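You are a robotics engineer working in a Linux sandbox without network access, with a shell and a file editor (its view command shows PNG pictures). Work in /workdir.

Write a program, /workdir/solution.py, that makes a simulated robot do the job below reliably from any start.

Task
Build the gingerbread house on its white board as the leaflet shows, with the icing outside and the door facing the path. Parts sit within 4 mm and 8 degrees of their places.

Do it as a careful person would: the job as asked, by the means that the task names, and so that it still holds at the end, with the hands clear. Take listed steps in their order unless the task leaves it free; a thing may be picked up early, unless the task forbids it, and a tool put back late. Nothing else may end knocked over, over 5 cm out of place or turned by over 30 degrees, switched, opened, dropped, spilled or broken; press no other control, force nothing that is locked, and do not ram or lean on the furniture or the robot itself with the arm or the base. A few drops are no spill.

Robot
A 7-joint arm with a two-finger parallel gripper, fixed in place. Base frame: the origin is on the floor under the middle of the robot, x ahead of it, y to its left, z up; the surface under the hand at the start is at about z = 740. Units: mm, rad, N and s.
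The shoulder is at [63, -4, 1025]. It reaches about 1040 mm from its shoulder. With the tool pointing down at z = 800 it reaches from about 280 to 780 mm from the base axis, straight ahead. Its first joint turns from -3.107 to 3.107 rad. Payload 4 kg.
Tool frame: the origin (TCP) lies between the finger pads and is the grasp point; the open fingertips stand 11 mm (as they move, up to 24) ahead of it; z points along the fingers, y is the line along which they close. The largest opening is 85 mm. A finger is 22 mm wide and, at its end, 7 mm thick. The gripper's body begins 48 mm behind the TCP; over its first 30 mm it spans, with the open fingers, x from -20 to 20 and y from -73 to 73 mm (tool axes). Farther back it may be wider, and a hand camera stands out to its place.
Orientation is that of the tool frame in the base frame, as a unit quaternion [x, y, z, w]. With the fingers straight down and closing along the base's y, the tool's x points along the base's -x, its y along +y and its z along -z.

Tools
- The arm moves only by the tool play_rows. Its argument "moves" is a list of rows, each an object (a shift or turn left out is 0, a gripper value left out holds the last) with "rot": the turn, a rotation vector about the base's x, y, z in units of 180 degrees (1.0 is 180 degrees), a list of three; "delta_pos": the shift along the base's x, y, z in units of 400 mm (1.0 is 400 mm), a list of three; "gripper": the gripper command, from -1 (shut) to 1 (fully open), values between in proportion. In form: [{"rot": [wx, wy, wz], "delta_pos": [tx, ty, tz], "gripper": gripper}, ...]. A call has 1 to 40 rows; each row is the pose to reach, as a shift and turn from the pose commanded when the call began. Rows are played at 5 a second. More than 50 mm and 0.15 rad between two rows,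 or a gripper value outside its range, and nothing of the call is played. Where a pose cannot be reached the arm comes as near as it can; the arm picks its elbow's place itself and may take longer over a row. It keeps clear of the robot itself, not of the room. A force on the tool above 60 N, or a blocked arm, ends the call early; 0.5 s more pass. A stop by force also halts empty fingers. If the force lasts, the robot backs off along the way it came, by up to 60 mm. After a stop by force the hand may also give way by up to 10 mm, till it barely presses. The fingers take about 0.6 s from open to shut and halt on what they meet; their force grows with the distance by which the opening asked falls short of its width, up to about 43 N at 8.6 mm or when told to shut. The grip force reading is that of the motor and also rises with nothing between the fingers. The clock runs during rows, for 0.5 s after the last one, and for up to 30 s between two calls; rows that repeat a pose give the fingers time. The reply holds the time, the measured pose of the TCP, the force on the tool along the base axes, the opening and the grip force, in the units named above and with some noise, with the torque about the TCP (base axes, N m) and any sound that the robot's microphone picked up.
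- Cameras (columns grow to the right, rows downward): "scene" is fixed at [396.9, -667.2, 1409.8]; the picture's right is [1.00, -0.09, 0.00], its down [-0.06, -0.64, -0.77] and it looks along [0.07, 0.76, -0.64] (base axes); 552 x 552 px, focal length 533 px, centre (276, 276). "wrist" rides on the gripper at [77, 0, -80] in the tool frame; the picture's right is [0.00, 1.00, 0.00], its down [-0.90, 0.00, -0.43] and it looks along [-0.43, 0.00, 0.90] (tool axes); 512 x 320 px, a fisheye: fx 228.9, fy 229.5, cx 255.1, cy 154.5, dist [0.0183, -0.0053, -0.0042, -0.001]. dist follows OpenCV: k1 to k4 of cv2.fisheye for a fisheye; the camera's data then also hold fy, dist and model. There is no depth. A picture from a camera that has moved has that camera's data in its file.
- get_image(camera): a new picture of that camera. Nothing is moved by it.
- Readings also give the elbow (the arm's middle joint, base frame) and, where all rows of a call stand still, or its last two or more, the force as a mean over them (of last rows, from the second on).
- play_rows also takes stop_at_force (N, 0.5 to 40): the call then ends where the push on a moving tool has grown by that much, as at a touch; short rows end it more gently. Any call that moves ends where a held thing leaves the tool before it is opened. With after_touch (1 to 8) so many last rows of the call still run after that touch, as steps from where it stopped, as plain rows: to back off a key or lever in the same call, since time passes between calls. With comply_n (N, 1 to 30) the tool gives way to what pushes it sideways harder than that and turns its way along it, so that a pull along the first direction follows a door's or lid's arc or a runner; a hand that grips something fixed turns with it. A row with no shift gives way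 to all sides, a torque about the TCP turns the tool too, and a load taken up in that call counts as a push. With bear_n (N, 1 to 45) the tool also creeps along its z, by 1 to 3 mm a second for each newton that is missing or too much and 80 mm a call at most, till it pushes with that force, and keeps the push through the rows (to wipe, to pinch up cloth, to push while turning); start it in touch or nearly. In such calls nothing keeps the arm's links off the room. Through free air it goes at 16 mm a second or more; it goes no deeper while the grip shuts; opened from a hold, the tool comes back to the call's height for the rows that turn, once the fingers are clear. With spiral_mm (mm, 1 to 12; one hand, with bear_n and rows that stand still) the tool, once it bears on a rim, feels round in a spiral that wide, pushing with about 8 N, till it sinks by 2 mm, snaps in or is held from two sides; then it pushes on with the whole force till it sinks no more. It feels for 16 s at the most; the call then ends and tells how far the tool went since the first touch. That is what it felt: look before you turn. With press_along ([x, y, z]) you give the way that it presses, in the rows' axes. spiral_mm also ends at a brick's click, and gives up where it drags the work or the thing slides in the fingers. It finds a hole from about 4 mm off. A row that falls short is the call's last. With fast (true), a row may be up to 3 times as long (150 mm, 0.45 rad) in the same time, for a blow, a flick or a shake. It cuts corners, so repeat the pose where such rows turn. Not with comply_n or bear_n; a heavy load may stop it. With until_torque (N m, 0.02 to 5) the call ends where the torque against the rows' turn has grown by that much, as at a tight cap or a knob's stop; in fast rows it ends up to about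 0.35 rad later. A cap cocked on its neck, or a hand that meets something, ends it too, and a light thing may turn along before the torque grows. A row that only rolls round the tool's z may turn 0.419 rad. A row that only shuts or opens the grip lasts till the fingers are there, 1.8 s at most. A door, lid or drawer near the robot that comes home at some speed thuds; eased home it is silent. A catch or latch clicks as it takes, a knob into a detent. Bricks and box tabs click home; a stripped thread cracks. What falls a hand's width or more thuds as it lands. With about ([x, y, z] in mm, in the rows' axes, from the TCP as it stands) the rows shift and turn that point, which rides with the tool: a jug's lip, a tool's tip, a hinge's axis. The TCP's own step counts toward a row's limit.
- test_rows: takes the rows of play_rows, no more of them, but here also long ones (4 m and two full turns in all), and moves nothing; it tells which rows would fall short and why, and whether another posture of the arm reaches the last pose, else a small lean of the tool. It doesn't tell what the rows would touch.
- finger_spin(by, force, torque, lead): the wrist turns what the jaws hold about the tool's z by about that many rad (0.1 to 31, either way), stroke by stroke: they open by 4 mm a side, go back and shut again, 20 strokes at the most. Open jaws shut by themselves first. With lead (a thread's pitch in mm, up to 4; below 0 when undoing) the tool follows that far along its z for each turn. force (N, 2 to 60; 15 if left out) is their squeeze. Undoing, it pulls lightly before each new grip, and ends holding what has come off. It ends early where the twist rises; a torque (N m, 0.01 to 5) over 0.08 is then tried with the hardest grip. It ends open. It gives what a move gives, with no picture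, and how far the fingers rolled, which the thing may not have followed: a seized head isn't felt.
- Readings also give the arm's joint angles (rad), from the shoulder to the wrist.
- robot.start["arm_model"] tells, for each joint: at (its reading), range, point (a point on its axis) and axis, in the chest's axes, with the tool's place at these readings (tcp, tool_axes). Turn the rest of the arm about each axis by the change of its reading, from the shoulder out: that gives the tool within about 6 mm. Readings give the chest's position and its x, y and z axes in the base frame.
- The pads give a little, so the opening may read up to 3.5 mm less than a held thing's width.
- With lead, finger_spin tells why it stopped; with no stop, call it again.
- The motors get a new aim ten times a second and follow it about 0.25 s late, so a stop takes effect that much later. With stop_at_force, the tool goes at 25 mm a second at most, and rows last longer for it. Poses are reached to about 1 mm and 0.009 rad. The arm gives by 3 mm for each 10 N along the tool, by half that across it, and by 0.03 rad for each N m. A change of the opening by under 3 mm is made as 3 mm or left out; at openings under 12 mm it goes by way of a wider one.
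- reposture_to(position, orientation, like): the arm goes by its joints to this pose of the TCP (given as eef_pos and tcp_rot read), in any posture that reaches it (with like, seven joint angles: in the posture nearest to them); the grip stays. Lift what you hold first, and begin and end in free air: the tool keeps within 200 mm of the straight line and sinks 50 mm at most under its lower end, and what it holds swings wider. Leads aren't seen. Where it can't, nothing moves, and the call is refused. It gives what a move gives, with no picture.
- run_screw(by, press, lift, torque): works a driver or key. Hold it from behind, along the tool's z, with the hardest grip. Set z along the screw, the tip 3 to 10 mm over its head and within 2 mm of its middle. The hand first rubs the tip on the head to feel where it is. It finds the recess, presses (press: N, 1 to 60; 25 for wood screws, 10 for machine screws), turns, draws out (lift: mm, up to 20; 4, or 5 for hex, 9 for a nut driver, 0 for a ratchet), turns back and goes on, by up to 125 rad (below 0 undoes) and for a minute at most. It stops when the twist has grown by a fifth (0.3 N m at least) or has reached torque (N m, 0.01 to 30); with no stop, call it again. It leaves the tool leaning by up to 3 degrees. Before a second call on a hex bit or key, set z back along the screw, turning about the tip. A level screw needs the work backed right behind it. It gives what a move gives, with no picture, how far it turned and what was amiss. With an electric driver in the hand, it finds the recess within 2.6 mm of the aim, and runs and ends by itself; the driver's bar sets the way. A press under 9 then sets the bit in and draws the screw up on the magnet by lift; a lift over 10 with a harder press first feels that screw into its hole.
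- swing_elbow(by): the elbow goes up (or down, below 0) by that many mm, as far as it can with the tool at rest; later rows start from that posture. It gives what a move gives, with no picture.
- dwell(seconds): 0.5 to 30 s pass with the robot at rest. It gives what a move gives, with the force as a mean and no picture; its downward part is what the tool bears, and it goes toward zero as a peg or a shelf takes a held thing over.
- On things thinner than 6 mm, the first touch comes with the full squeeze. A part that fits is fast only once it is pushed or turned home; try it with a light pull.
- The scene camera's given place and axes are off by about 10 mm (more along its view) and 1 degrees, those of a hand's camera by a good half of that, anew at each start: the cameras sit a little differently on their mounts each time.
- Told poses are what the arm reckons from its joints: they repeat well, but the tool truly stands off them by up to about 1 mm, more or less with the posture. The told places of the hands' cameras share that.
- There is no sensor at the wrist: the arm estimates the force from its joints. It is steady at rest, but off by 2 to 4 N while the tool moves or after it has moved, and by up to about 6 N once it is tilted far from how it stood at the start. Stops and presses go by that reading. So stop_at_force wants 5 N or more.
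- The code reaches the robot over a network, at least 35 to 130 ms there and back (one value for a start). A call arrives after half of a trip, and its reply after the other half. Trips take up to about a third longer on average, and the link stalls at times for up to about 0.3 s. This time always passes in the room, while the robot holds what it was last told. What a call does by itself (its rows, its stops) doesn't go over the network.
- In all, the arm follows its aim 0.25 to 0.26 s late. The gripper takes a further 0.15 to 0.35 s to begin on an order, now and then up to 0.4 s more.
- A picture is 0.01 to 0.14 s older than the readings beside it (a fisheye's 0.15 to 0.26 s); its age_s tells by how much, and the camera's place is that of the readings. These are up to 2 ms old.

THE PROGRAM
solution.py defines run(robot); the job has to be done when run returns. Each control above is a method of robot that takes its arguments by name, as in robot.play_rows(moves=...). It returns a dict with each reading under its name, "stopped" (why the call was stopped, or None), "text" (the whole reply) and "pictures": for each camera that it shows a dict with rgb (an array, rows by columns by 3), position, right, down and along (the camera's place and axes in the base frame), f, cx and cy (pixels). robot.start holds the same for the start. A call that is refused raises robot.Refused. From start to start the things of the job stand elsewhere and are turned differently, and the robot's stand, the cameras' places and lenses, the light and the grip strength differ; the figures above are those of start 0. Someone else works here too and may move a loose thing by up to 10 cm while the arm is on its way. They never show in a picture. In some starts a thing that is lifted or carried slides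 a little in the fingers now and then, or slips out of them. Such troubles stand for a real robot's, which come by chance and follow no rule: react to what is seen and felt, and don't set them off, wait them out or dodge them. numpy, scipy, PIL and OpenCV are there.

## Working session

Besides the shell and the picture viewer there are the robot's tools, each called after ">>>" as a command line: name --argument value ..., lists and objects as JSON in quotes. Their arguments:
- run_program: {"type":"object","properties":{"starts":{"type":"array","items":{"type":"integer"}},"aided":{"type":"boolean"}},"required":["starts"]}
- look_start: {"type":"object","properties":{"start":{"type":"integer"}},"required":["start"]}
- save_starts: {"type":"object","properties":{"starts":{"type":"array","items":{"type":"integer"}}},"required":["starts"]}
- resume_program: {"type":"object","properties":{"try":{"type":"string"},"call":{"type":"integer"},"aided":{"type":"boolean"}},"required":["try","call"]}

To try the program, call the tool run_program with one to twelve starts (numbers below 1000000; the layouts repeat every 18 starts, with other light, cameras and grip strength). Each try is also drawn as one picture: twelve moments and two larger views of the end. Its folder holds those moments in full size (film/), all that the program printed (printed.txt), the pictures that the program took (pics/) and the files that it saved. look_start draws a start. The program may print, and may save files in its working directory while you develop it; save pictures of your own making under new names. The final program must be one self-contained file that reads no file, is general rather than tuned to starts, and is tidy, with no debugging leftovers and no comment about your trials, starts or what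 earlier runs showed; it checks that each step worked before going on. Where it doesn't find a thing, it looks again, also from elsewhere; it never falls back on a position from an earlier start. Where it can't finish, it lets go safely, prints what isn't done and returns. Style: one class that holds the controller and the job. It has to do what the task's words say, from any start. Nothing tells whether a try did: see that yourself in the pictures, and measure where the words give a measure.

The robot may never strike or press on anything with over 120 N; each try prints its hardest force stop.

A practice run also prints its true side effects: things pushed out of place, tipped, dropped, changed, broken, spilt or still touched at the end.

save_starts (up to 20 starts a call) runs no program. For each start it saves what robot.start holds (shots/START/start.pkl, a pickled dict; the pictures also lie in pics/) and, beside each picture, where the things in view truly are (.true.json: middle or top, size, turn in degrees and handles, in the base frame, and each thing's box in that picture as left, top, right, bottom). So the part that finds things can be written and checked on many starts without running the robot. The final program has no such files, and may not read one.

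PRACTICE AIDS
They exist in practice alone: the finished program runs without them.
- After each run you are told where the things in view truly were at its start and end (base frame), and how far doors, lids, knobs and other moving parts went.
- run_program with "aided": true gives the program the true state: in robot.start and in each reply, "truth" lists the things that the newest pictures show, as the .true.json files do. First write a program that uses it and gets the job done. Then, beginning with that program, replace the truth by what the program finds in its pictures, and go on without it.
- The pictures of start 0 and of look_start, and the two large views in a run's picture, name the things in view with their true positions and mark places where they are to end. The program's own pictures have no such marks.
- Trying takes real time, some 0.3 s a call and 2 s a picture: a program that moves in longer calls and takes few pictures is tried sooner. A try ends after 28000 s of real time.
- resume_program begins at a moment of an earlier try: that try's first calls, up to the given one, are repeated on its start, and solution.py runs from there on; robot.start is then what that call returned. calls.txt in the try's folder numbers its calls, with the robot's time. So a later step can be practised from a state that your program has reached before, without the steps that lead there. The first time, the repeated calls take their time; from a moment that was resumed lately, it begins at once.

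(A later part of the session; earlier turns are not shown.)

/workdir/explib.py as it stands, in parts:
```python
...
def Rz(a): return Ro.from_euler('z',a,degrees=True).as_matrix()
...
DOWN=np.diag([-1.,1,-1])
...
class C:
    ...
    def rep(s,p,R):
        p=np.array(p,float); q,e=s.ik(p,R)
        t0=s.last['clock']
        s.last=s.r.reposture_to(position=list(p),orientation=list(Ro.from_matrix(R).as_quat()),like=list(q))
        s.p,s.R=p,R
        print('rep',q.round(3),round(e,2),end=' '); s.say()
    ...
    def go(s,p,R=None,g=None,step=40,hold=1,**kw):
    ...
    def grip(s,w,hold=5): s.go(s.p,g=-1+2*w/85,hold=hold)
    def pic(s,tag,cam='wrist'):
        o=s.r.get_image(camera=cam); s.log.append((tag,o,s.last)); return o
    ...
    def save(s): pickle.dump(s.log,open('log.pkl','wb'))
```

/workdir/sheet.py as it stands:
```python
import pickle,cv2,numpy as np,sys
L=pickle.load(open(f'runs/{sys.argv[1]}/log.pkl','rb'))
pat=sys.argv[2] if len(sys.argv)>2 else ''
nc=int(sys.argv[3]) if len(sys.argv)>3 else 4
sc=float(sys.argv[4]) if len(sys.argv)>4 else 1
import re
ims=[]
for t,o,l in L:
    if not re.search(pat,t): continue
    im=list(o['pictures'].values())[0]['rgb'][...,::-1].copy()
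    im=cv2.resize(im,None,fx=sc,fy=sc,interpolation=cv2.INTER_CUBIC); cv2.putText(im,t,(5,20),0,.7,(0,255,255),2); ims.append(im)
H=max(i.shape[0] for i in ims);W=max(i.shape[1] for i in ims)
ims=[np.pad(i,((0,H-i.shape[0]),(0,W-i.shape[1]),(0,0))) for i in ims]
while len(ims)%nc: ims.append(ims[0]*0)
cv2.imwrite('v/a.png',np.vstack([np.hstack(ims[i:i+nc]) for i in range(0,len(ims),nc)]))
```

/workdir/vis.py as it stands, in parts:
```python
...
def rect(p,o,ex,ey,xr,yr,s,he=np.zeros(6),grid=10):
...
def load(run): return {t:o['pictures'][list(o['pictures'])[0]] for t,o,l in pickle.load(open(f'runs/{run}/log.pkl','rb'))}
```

View /workdir/v/a.png

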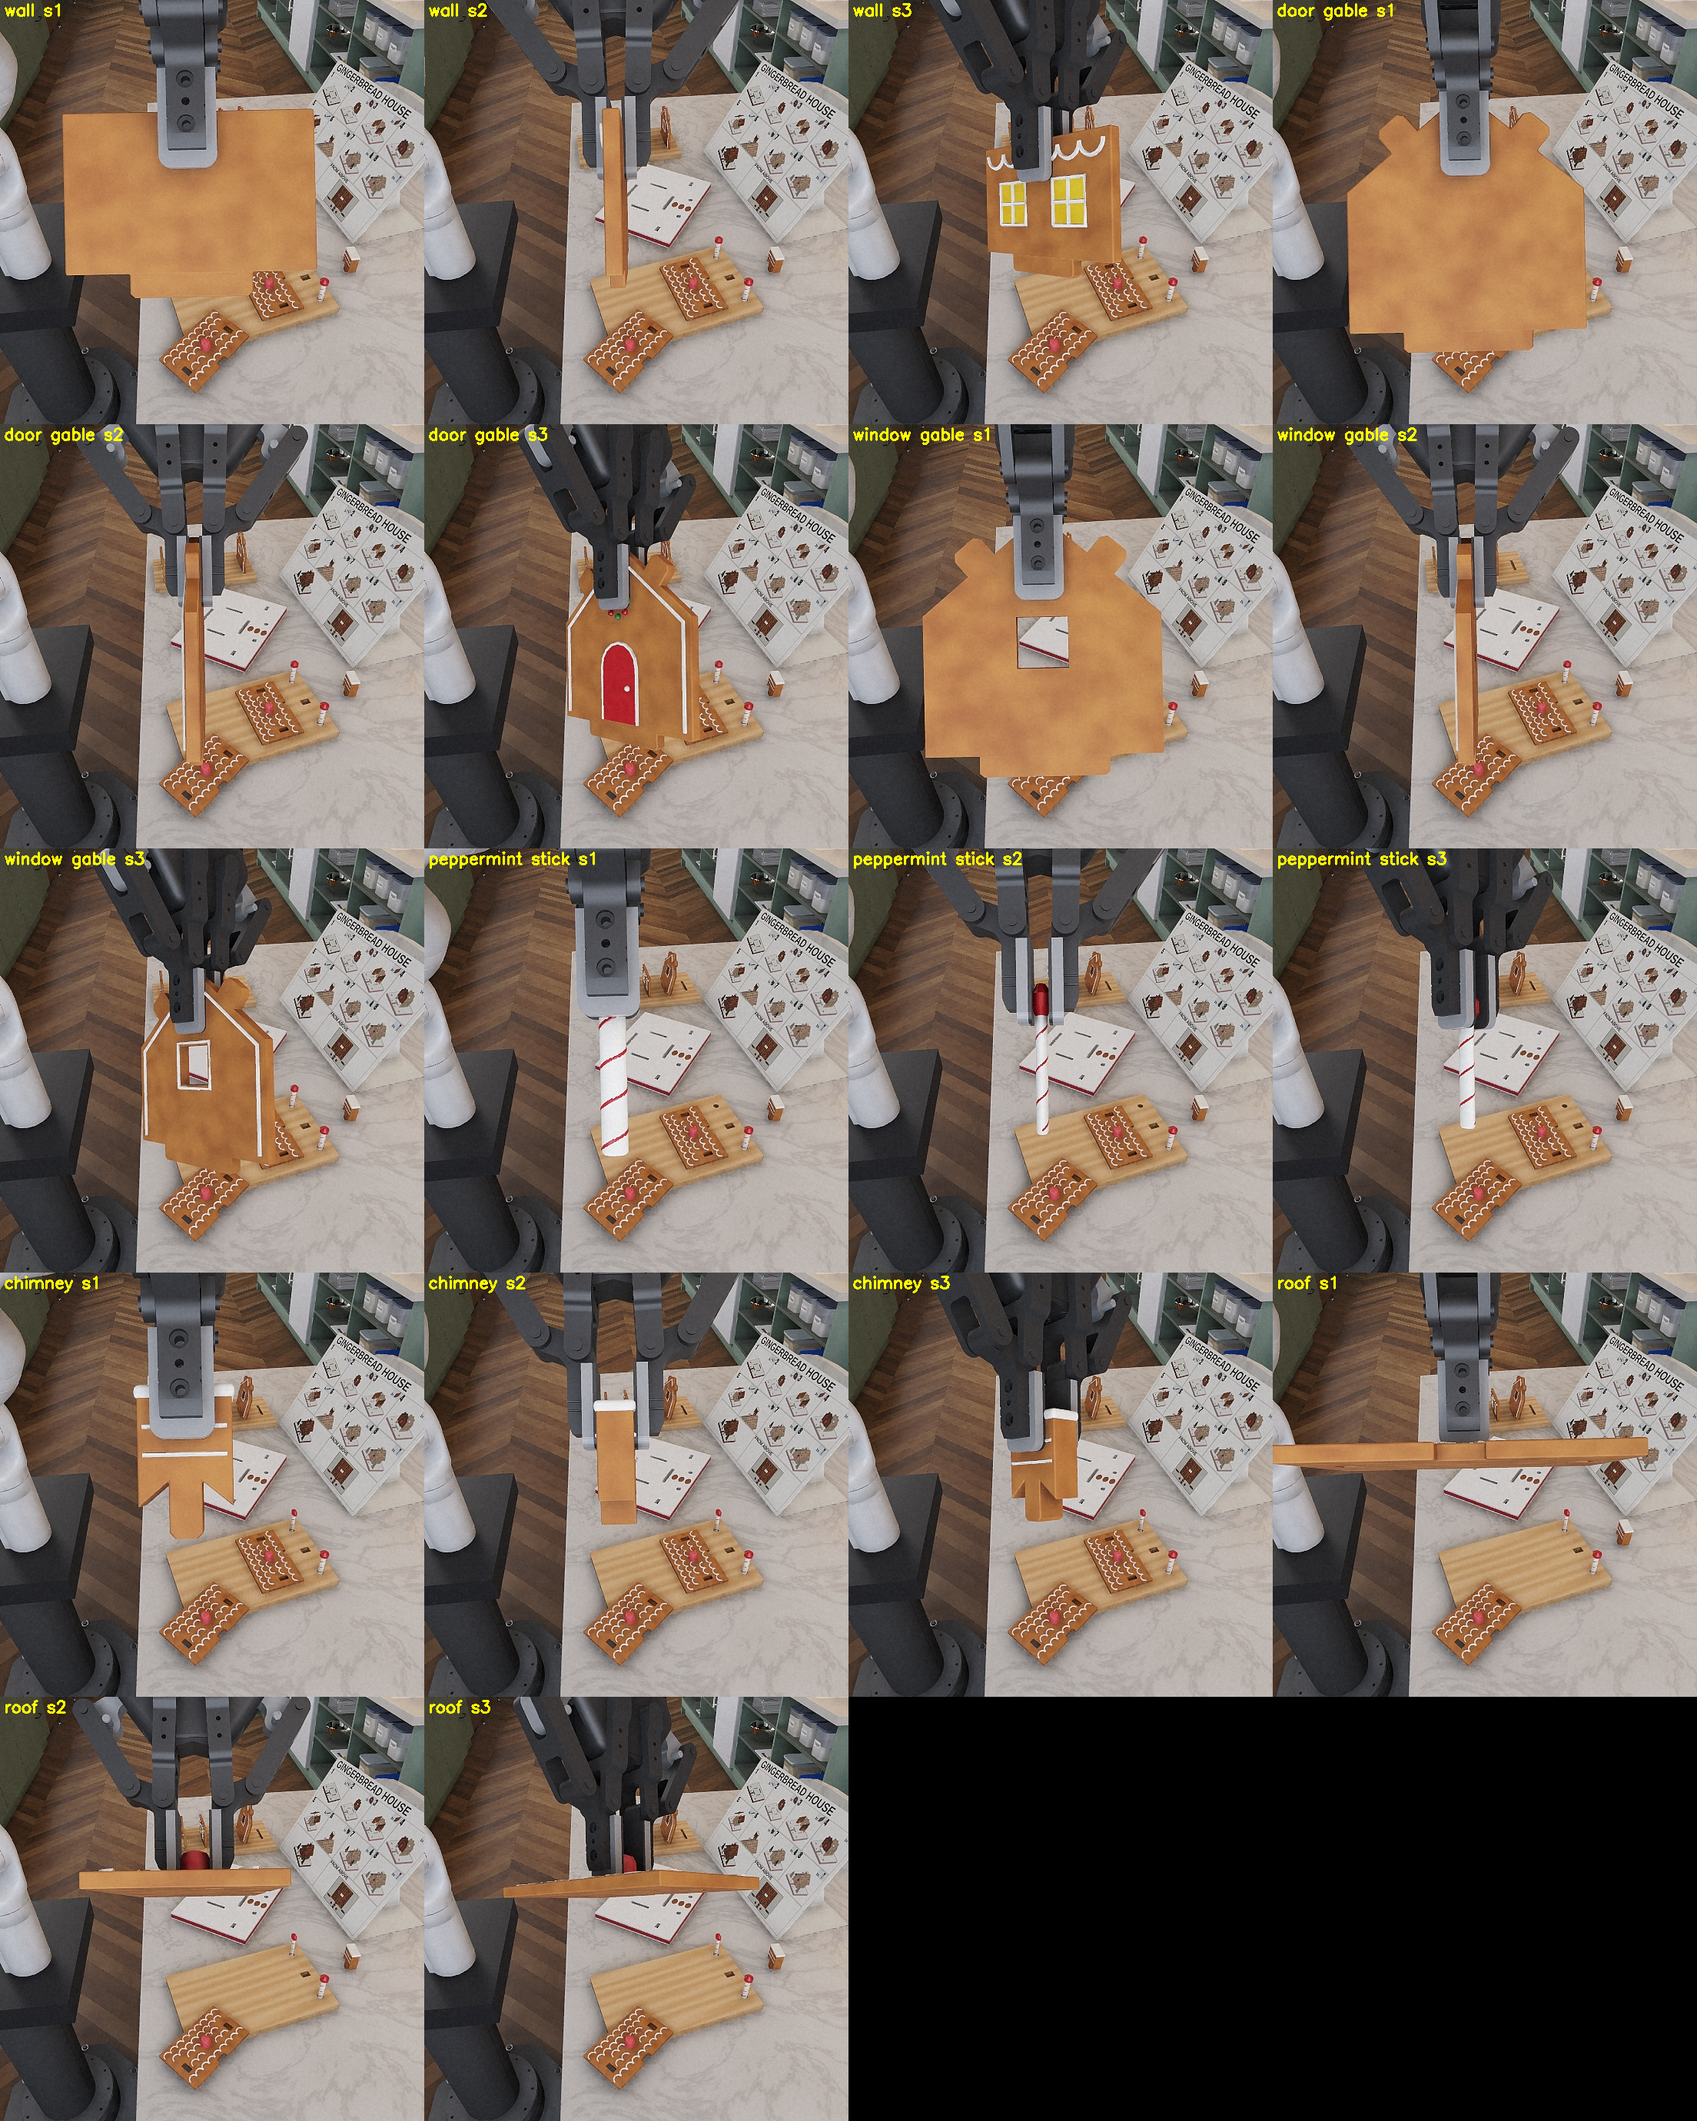

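```bash
cd /workdir; grep -n -B8 -A8 'RESYNC' runs/006_start0/printed.txt | cut -c1-200; python3 -c "
import pickle
for t,o,l in pickle.load(open('runs/006_start0/log.pkl','rb')):
    print(t,l['clock'],[ (x['centre'],x['yaw']) for x in o['truth'] if 'wall rack' in x['name'] or 'door' in x['name']])
" | sed -n 28,40p; python3 sheet.py 006_start0 'hover|up|board|done' 4
```

```text
85-go [ 417.8 -440.2 1277. ] err [ 0.3  0.2 -0.2] [-0.004  -0.0044 -0.0008] None 180.8 [-0.723, 0.37, -0.274, 0.904, 0.738, 1.557, -0.284] [0.2, -0.6, -1.0] 6.6 42.1 fk [-0.4 -0.2  0.3]
86-go [ 427.6 -333.4 1186.9] err [-0.4  0.1  0.1] [0.0023 0.0012 0.0018] None 185.5 [-0.374, 0.227, -0.044, 1.377, 0.696, 1.393, -2.974] [0.8, -0.4, -1.2] 6.6 42.5 fk [-0.2  0.3 -0.1]
87-rep [-0.003  0.354  0.     1.249  0.     1.539 -1.498] 0.0 [ 520.    0. 1100.] err [-0.4  0.6 -0.1] [0.     0.     0.0023] None 190.8 [0.003, 0.353, 0.009, 1.25, -0.002, 1.539, -1.496] [0.7, -0.7, 
88-rep [ 0.695  0.723  0.     1.003  0.     1.415 -2.196] 0.0 [511.7 378.2 982. ] err [-0.2  0.8 -0.2] [0.     0.     0.0023] None 193.9 [0.702, 0.724, 0.012, 1.0, -0.009, 1.417, -2.19] [-0.5, -0.2, -
89-go [602. 445. 897.] err [-1.9 -0.4 -0.3] [-0.0018  0.0098  0.0023] None 195.6 [0.689, 1.18, 0.033, 0.323, -0.037, 1.649, -2.178] [-3.3, -1.0, 0.4] 6.6 42.2 fk [-0.1  0.4 -0.1]
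90-go [602. 445. 866.] err [-1.2 -0.1 -0.6] [-0.0003  0.0085  0.0023] None 196.6 [0.691, 1.175, 0.033, 0.436, -0.035, 1.539, -2.176] [-2.0, -0.5, -1.5] 6.6 42.4 fk [-0.4  0.1 -0.8]
91-window gable [([600.0, 445.0, 820.0], -86.0, 1)]
92-go [602. 445. 850.] err [-1.6 -0.4 11.7] [0.0024 0.0114 0.0023] stopped in row 5: the force on the tool changed by as much as was asked; the commanded pose now lies on the row's line, as far along 
93:RESYNC clock: 198.3 | eef_pos: [600.4, 444.6, 861.7] | tcp_rot: [0.732, -0.681, -0.005, 0.003] | force: [-1.8, 0.4, -1.0] | ft_torque: [-0.01, 0.5, 0.14] | finger_gap: 6.6 | gripper_force: 42.5 | j
94-go [600.4 444.6 861.7] err [1.6 0.3 0.5] [-0.0011 -0.0099 -0.    ] None 200.3 [0.691, 1.171, 0.035, 0.452, -0.035, 1.52, -2.175] [-0.8, 0.7, -0.9] 28.1 0.0 fk [0.1 0.2 0.1]
95-go [600.4 444.6 901.7] err [0.9 0.5 0.2] [-0.0011 -0.0099 -0.    ] None 201.5 [0.691, 1.171, 0.038, 0.326, -0.038, 1.646, -2.178] [-0.1, 0.5, -2.0] 28.1 0.0 fk [-0.2  0.5 -0. ]
96-window gable [([612.0, 446.0, 815.0], -86.0, 13)]
97-go [511.7 378.2 982. ] err [ 0.6 -0.1  0.3] [-0.0011 -0.0099 -0.    ] None 203.3 [0.707, 0.724, 0.033, 0.998, -0.024, 1.419, -2.178] [1.3, 0.4, -1.6] 28.1 0.0 fk [0.7 0.1 0.6]
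98-go [511.7 378.2 982. ] err [ 0.7 -0.1 -0.2] [-0.0025 -0.0086  0.    ] None 205.9 [0.707, 0.726, 0.033, 0.997, -0.024, 1.421, -2.178] [1.6, 0.0, -1.6] 85.0 0.0 fk [ 0.3 -0.1  0.3]
99-rep [-0.113  0.489  0.     1.524  0.     1.128 -1.231] 0.0 [538.9 -52.7 952. ] err [ 0.1 -0.3  0.1] [ 0.0016 -0.0012 -0.0059] None 209.7 [-0.113, 0.489, 0.002, 1.525, -0.003, 1.126, -1.234] [0.6, 1
100-go [634. -62. 867.] err [ 0.1 -0.3 -0.7] [ 0.      0.     -0.0059] None 211.3 [-0.101, 0.789, 0.019, 1.262, -0.016, 1.091, -1.227] [-0.4, 0.9, -1.4] 85.0 0.1 fk [0.1 0.2 0. ]
101-go [634. -62. 867.] err [ 0.  -0.3 -0.3] [ 0.0003 -0.0028  0.0013] None 213.8 [-0.103, 0.787, 0.017, 1.264, -0.014, 1.089, -1.222] [-0.6, 1.3, -1.5] 40.6 0.1 fk [ 0.1 -0.5  0.2]
window gable up 160.6 [([542.0, 441.0, 807.0], -86.0), ([482.0, 438.0, 748.0], -86.0)]
window gable board 166.1 [([541.0, 440.0, 807.0], -87.0), ([481.0, 437.0, 748.0], -87.0)]
window gable s1 173.5 [([541.0, 440.0, 807.0], -87.0)]
window gable s2 178.3 [([541.0, 440.0, 807.0], -87.0)]
window gable s3 180.8 [([541.0, 440.0, 807.0], -87.0)]
window gable back 196.6 [([615.0, 454.0, 808.0], -86.0), ([544.0, 449.0, 748.0], -86.0)]
window gable done 201.5 [([617.0, 454.0, 808.0], -86.0), ([544.0, 449.0, 748.0], -86.0)]
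peppermint stick hover 213.8 []
peppermint stick down 215.5 []
peppermint stick shut 218.6 []
peppermint stick up 220.8 []
peppermint stick board 226.3 [([544.0, 449.0, 748.0], -86.0)]
peppermint stick s1 234.3 [([617.0, 454.0, 808.0], -86.0)]
```

View /workdir/v/a.png

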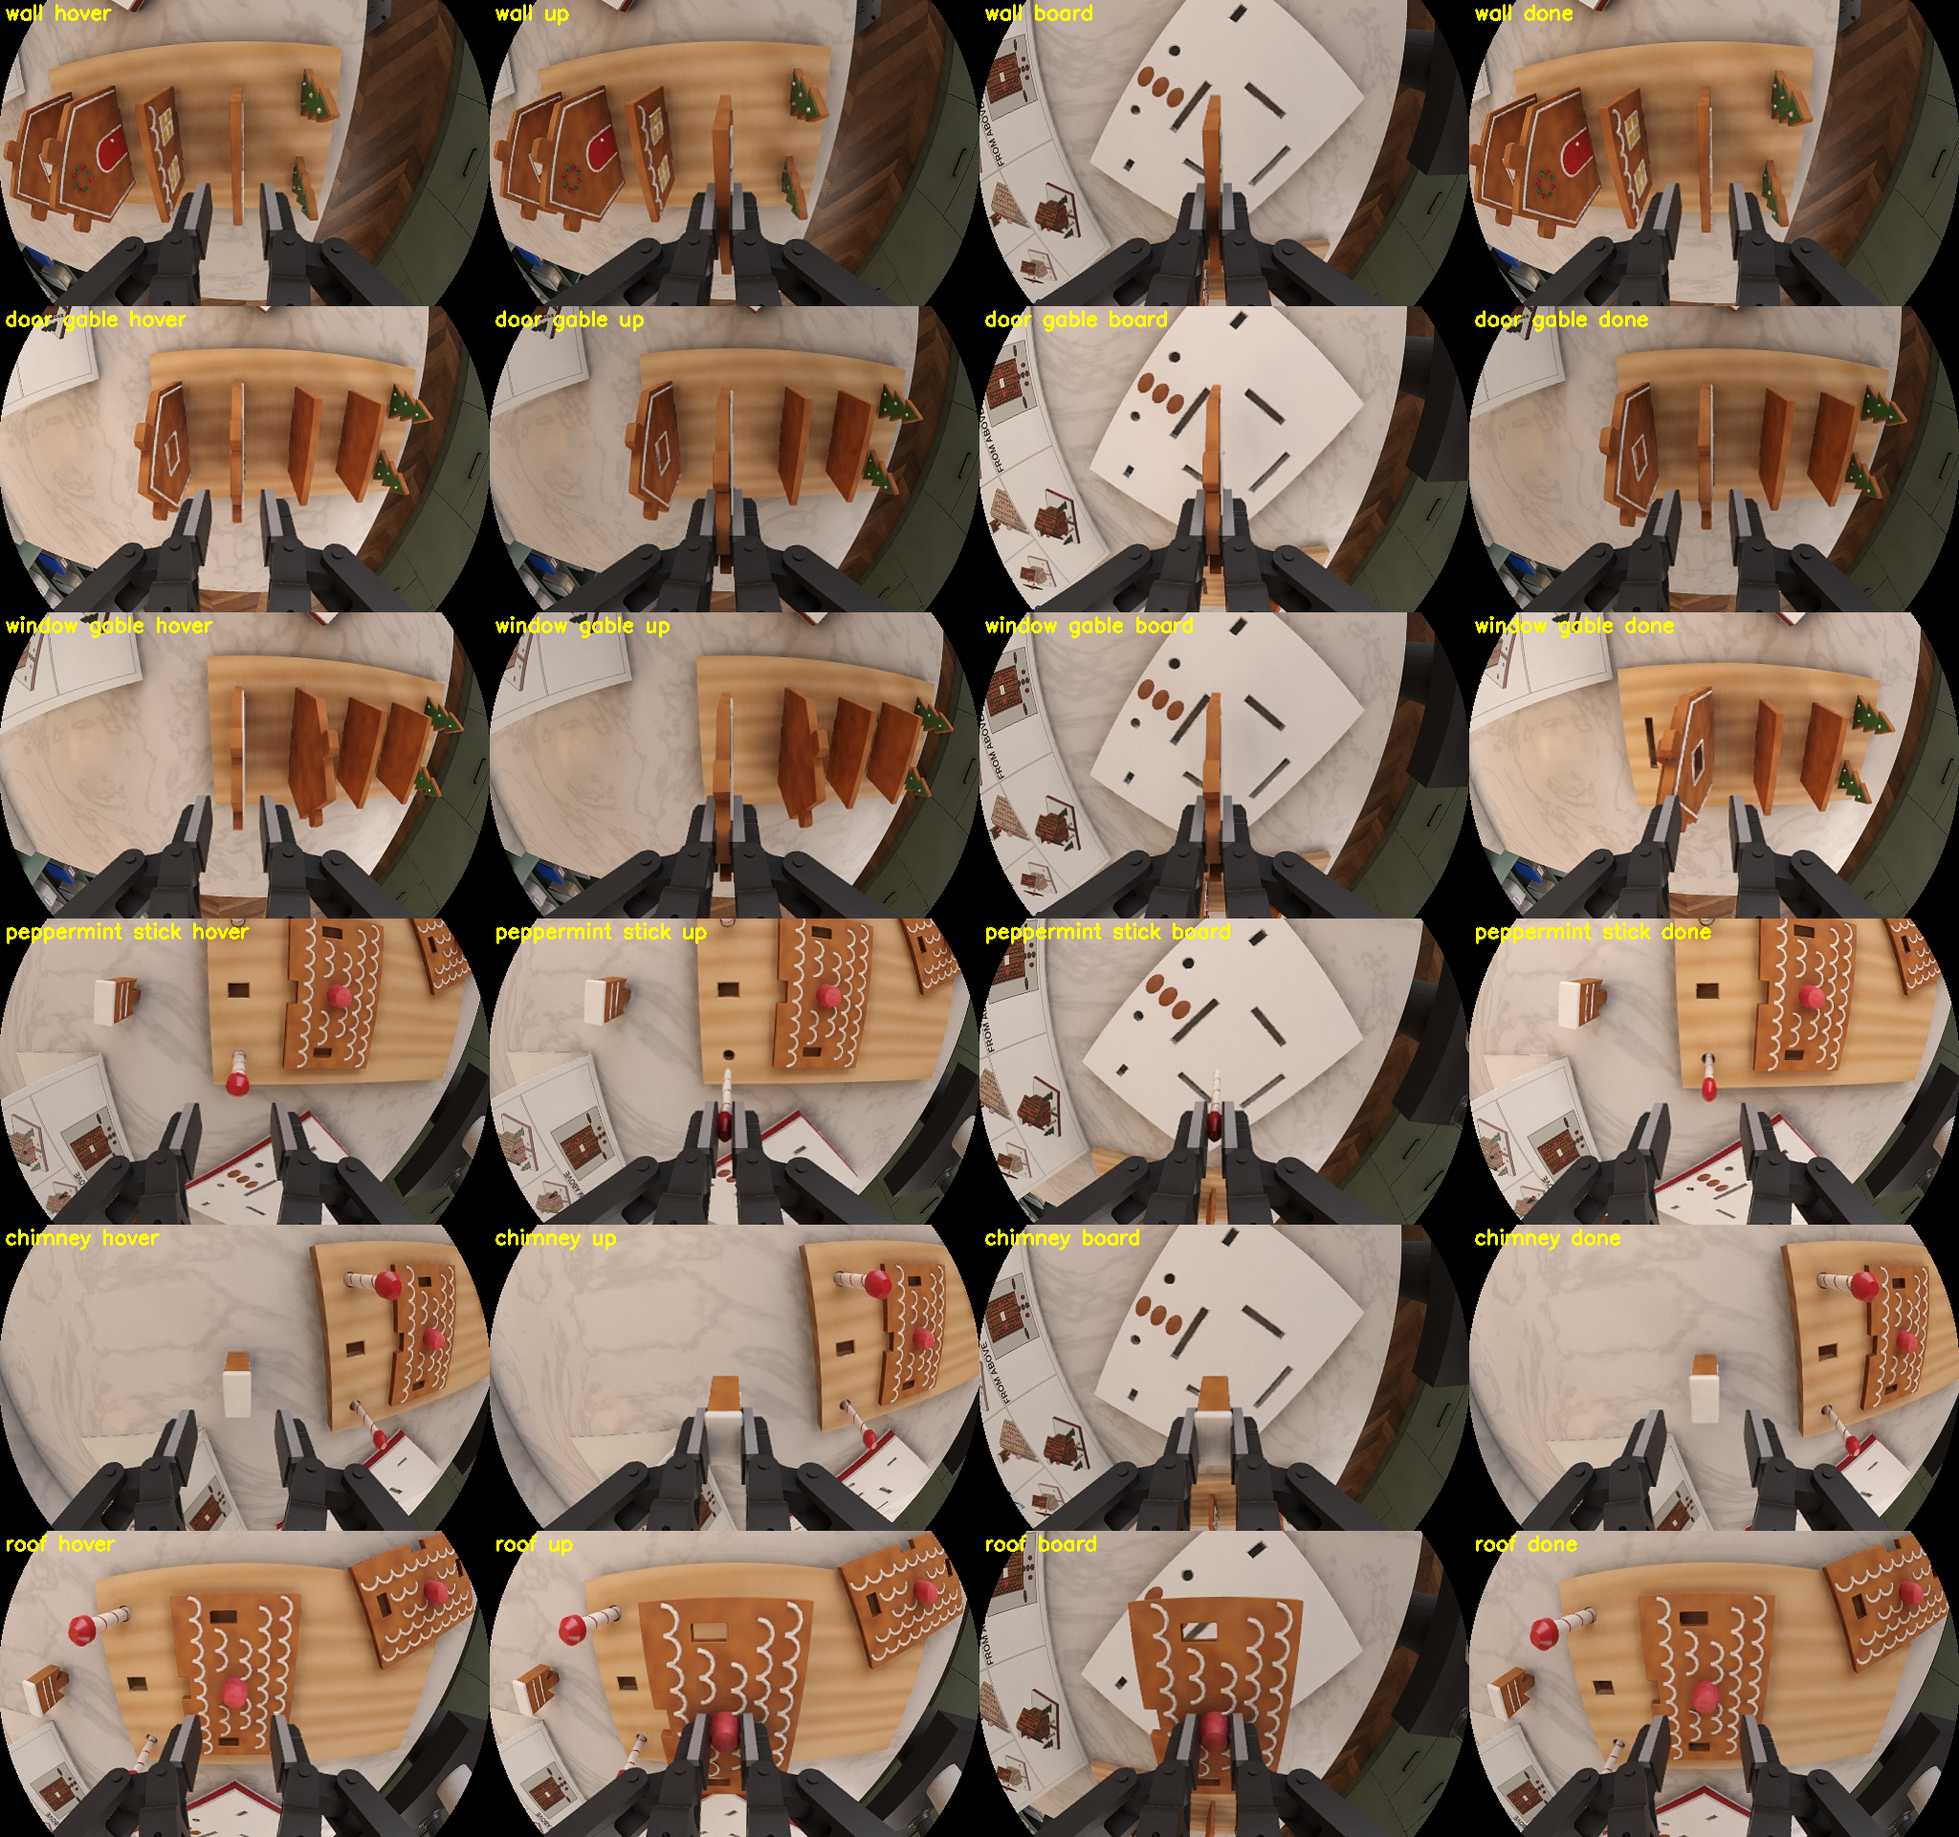

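```bash
cd /workdir; cat explib.py > solution.py; cat >> solution.py <<'EOF'
def run(robot):
    c=C(robot)
    T={}
    for t in robot.start['truth']: T.setdefault(t['name'].replace('gingerbread ',''),[]).append(t)
    S=robot.start['pictures']['scene']
    def truth(o,n): return [(t['centre'],t['yaw'],t['tilt']) for t in o['truth'] if n in t['name']]
    try:
        y=np.array(S['along']);z=np.array(S['down']);Rs=Ro.from_matrix(np.array([np.cross(y,z),y,z]).T).as_matrix()
        Ps=np.array(S['position'])+y*420+z*170
        c.go(c.p+[0,0,60]); c.rep(Ps,Rs); c.pic('h85 x','scene'); c.pic('w85')
        c.go(Ps,Rs@Rz(-90),hold=2);  c.pic('h85 y','scene')
        for w in (45,28,17,7):
            c.grip(w); c.pic(f'h{w} y','scene'); c.pic(f'w{w}')
        c.go(Ps,Rs@Rz(-180),hold=2);  c.pic('h7 -x','scene')
        c.go(Ps,Rs); c.grip(85)
        for n,idx,z,op,ws in [('peppermint stick',0,822,30,[18,17,16.5,16,15.5,15,14.5,14,13,12,11,10]),('peppermint stick',1,822,30,[15.5]),('chimney',0,800,35,[18,17,16,15,13]),('roof',0,788,35,[18,17,16,15,13]),('wall',-1,821,25,[7,6,5,4,3])]:
            t=T[n][idx]; P=np.array([*t['centre'][:2],z]); R=Rz(t['yaw']+180)@DOWN
            c.rep(P*[.9,.9,1]+[0,0,150],R)
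            c.go(P+[0,0,45],R); c.grip(op)
            c.go(P,step=15)
            for w in ws:
                c.grip(w,3); print('GRIP',n,w,c.last['finger_gap'],c.last['gripper_force'])
                if len(ws)==1:
                    c.go(P+[0,0,45],step=8); o=c.pic('stick up'); print(truth(o,n)); c.go(P,step=8); print('GRIP',n,w,c.last['finger_gap'],c.last['gripper_force'])
                c.grip(op,2)
            c.go(P+[0,0,45]); c.pic(n+' done'); c.go(P*[.9,.9,1]+[0,0,150])
    finally:
        c.save()
EOF
```

```text
(no output)
```

>>> run_program --starts '[0]' --aided true

```text
start 0: the program ran to its end; ended at 203 s after 116 calls; force stops 0; side effects: none; picture: runs/007_start0/film.png
truly, at the start (base frame, mm): slotted house board middle [532.0, 155.0, 750.0], turned 55.0 degrees; gingerbread window gable middle [602.0, 445.0, 807.0], turned -86.0 degrees; gingerbread door gable middle [542.0, 442.0, 807.0], turned -86.0 degrees; gingerbread wall middle [482.0, 438.0, 783.0], turned -86.0 degrees; gingerbread roof middle [564.0, -139.0, 768.0], turned -77.0 degrees; gingerbread fir tree middle [360.0, 472.0, 784.0], turned -86.0 degrees; peppermint stick middle [634.0, -62.0, 781.0], turned -77.0 degrees; gingerbread wall middle [422.0, 434.0, 783.0], turned -86.0 degrees; gingerbread roof middle [426.0, -261.0, 768.0], turned -138.0 degrees; gingerbread fir tree middle [365.0, 388.0, 784.0], turned -86.0 degrees; peppermint stick middle [661.0, -179.0, 781.0], turned -77.0 degrees; gingerbread chimney middle [749.0, -99.0, 767.0], turned -90.0 degrees; wall rack middle [482.0, 438.0, 748.0], turned -86.0 degrees
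truly, at the end (base frame, mm): slotted house board middle [532.0, 155.0, 750.0], turned 55.0 degrees; gingerbread window gable middle [602.0, 445.0, 807.0], turned -86.0 degrees; gingerbread door gable middle [542.0, 442.0, 807.0], turned -86.0 degrees; gingerbread wall middle [482.0, 438.0, 783.0], turned -86.0 degrees; gingerbread roof middle [563.0, -140.0, 768.0], turned -77.0 degrees; gingerbread fir tree middle [360.0, 472.0, 784.0], turned -86.0 degrees; peppermint stick middle [633.0, -62.0, 781.0], turned -77.0 degrees; gingerbread wall middle [422.0, 434.0, 783.0], turned -86.0 degrees; gingerbread roof middle [426.0, -261.0, 768.0], turned -138.0 degrees; gingerbread fir tree middle [365.0, 388.0, 784.0], turned -86.0 degrees; peppermint stick middle [661.0, -179.0, 781.0], turned -77.0 degrees; gingerbread chimney middle [750.0, -99.0, 767.0], turned -90.0 degrees; wall rack middle [482.0, 438.0, 748.0], turned -86.0 degrees
015 -0.0014 -0.0019] None 181.5 [0.887, 0.761, 0.023, 1.321, -0.017, 1.058, -2.363] [-0.5, 0.6, -1.6] 25.4 0.0 fk [-0.2  0.2 -0.1]
go [422. 434. 821.] err [-0.2  0.2  0. ] [ 0.      0.     -0.0019] None 183.2 [0.888, 0.82, 0.028, 1.365, -0.024, 0.955, -2.358] [0.4, 0.1, 0.1] 25.4 0.2 fk [ 0.7 -0.3 -0.1]
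go [422. 434. 821.] err [-0.2  0.2  0.2] [ 0.0015 -0.0014 -0.0019] None 185.0 [0.888, 0.82, 0.028, 1.365, -0.024, 0.955, -2.358] [0.6, 0.0, 0.5] 7.0 1.5 fk [ 0.7 -0.3 -0.3]
GRIP wall 7 7.0 1.5
go [422. 434. 821.] err [-0.2  0.2  0.2] [ 0.0015 -0.0014 -0.0019] None 186.6 [0.888, 0.82, 0.028, 1.365, -0.024, 0.955, -2.358] [0.3, -0.1, 0.3] 25.0 0.1 fk [ 0.7 -0.3 -0.3]
go [422. 434. 821.] err [-0.2  0.2  0.2] [ 0.0015 -0.0014 -0.0019] None 188.2 [0.888, 0.82, 0.028, 1.365, -0.024, 0.956, -2.358] [0.3, -0.1, 0.1] 6.6 3.4 fk [ 0.5 -0.5 -0.3]
GRIP wall 6 6.6 3.4
go [422. 434. 821.] err [-0.2  0.2  0.2] [ 0.0015 -0.0014 -0.0019] None 189.8 [0.888, 0.82, 0.028, 1.365, -0.024, 0.955, -2.358] [0.5, 0.0, 0.4] 25.0 0.0 fk [ 0.7 -0.3 -0.3]
go [422. 434. 821.] err [-0.2  0.2  0.2] [ 0.0015 -0.0014 -0.0019] None 191.6 [0.888, 0.82, 0.028, 1.365, -0.024, 0.955, -2.358] [0.3, 0.0, 0.2] 6.6 5.2 fk [ 0.7 -0.3 -0.3]
GRIP wall 5 6.6 5.2
go [422. 434. 821.] err [-0.2  0.2  0.2] [ 0.0015 -0.0014 -0.0019] None 193.2 [0.888, 0.82, 0.028, 1.365, -0.024, 0.955, -2.358] [0.4, 0.0, 0.0] 24.6 0.1 fk [ 0.7 -0.3 -0.3]
go [422. 434. 821.] err [-0.2  0.2  0.2] [ 0.0015 -0.0014 -0.0019] None 195.1 [0.888, 0.82, 0.028, 1.365, -0.024, 0.955, -2.358] [0.6, 0.1, 0.3] 6.6 12.2 fk [ 0.7 -0.3 -0.3]
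GRIP wall 4 6.6 12.2
go [422. 434. 821.] err [-0.2  0.2  0.2] [ 0.0015 -0.0014 -0.0019] None 196.7 [0.888, 0.82, 0.028, 1.365, -0.024, 0.955, -2.358] [0.5, 0.0, 0.1] 25.4 0.1 fk [ 0.7 -0.3 -0.3]
go [422. 434. 821.] err [-0.2  0.2  0.2] [ 0.0015 -0.0014 -0.0019] None 198.5 [0.888, 0.82, 0.028, 1.365, -0.024, 0.956, -2.358] [0.3, 0.1, 0.2] 6.6 15.8 fk [ 0.5 -0.5 -0.3]
GRIP wall 3 6.6 15.8
go [422. 434. 821.] err [-0.2  0.2  0.2] [ 0.0015 -0.0014 -0.0019] None 200.1 [0.888, 0.82, 0.028, 1.365, -0.024, 0.955, -2.358] [0.5, 0.0, 0.1] 25.4 0.1 fk [ 0.7 -0.3 -0.3]
go [422. 434. 866.] err [-0.5 -0.4  0. ] [ 0.0015 -0.0014 -0.0019] None 201.3 [0.892, 0.759, 0.033, 1.323, -0.026, 1.058, -2.356] [-0.6, 1.1, -1.5] 25.4 0.0 fk [-0.3  0.5  0.5]
go [379.8 390.6 971. ] err [-0.6 -0.1 -0.2] [ 0.0015 -0.0014 -0.0019] None 203.1 [0.909, 0.518, 0.044, 1.408, -0.023, 1.211, -2.367] [0.6, -0.1, -1.4] 25.4 0.1 fk [0.9 0.3 0.5]
```

```bash
cd /workdir; grep -v '^go\|^rep' runs/007_start0/printed.txt | cut -c1-330; python3 sheet.py 007_start0 '^h' 4
```

```text
GRIP peppermint stick 18 17.6 0.0
GRIP peppermint stick 17 16.8 0.0
GRIP peppermint stick 16.5 16.8 0.7
GRIP peppermint stick 16 16.4 1.8
GRIP peppermint stick 15.5 16.4 3.3
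GRIP peppermint stick 15 16.4 3.4
GRIP peppermint stick 14.5 16.4 4.0
GRIP peppermint stick 14 16.0 6.7
GRIP peppermint stick 13 16.0 7.9
GRIP peppermint stick 12 16.0 11.2
GRIP peppermint stick 11 15.6 15.5
GRIP peppermint stick 10 15.2 19.3
GRIP peppermint stick 15.5 16.4 1.9
[([633.0, -62.0, 781.0], -77.0, 0), ([661.0, -178.0, 826.0], -77.0, 0)]
GRIP peppermint stick 15.5 16.4 1.6
GRIP chimney 18 18.7 1.2
GRIP chimney 17 18.3 12.2
GRIP chimney 16 18.3 6.2
GRIP chimney 15 18.3 10.8
GRIP chimney 13 17.9 19.5
GRIP roof 18 18.7 1.2
GRIP roof 17 18.3 6.0
GRIP roof 16 18.3 7.6
GRIP roof 15 18.3 11.0
GRIP roof 13 18.3 19.8
GRIP wall 7 7.0 1.5
GRIP wall 6 6.6 3.4
GRIP wall 5 6.6 5.2
GRIP wall 4 6.6 12.2
GRIP wall 3 6.6 15.8
```

View /workdir/v/a.png

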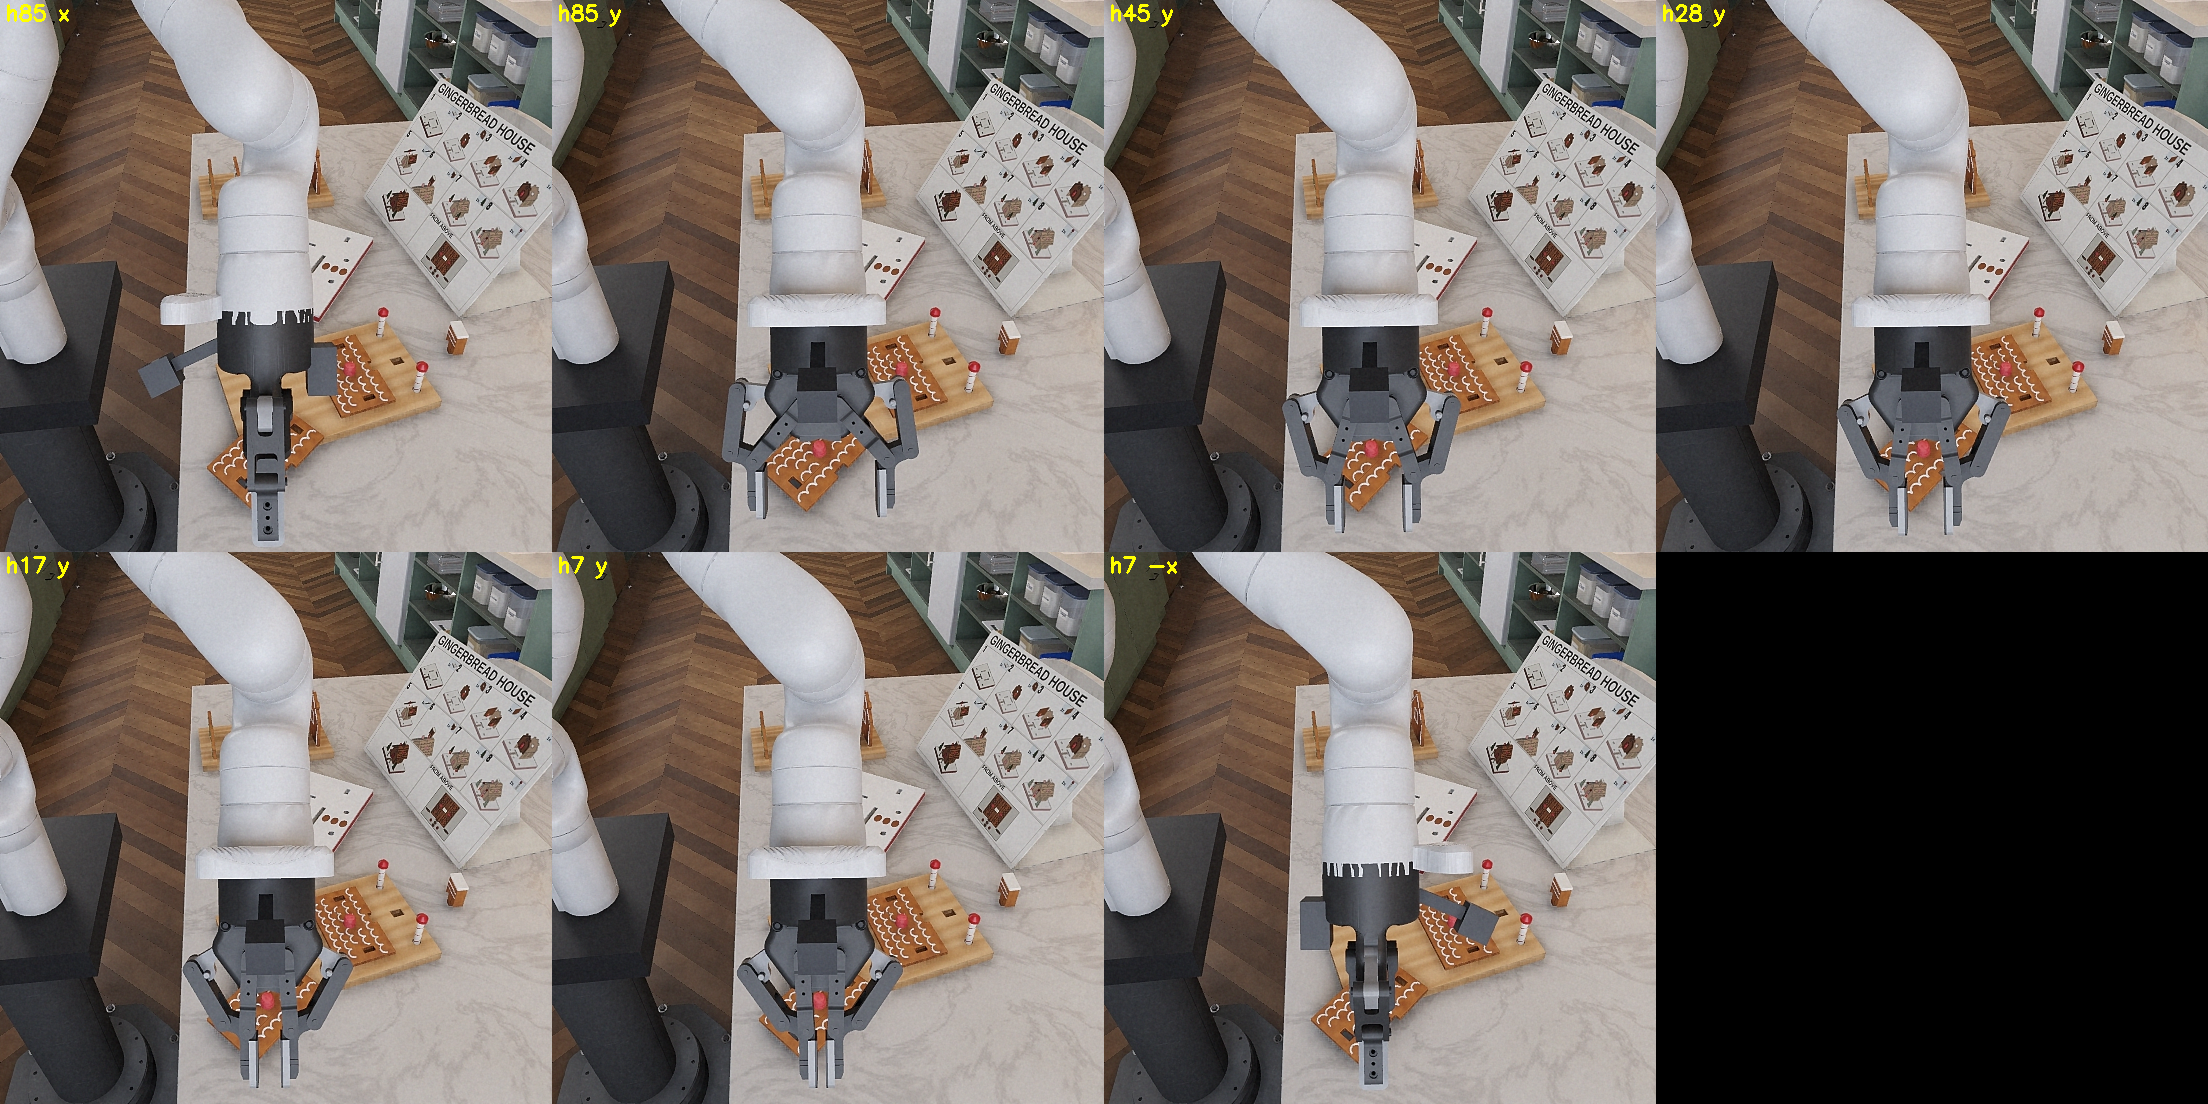

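```bash
cd /workdir; cat > m1.py <<'EOF'
from vis import *
L={t:(list(o['pictures'].values())[0],l) for t,o,l in pickle.load(open('runs/007_start0/log.pkl','rb'))}
ims=[]
for k,ax in [('h85 x',0),('h85 y',1),('h28 y',1),('h7 y',1)]:
    p,l=L[k];R=Ro.from_quat(l['tcp_rot']).as_matrix()
    ims.append(rect(p,np.array(l['eef_pos']),R[:,ax],-R[:,2],(-120,120),(-40,200),4))
cv2.imwrite('v/a.png',np.vstack([np.hstack(ims[:2]),np.hstack(ims[2:])]))
L={t:(list(o['pictures'].values())[0],l) for r in ('005','006') for t,o,l in pickle.load(open(f'runs/{r}_start0/log.pkl','rb'))}
ims=[]
for k,ax,off in [('window gable s1',0,3.5),('wall s1',0,3.5),('fir tree s1',0,3.5),('chimney s1',0,8.5)]:
    p,l=L[k];R=Ro.from_quat(l['tcp_rot']).as_matrix()
    ims.append(rect(p,np.array(l['eef_pos'])-off*R[:,1],R[:,ax],-R[:,2],(-65,65),(-115,15),7.5,grid=5))
cv2.imwrite('v/b.png',np.vstack([np.hstack(ims[:2]),np.hstack(ims[2:])]))
EOF
python3 m1.py
```

```text
(no output)
```

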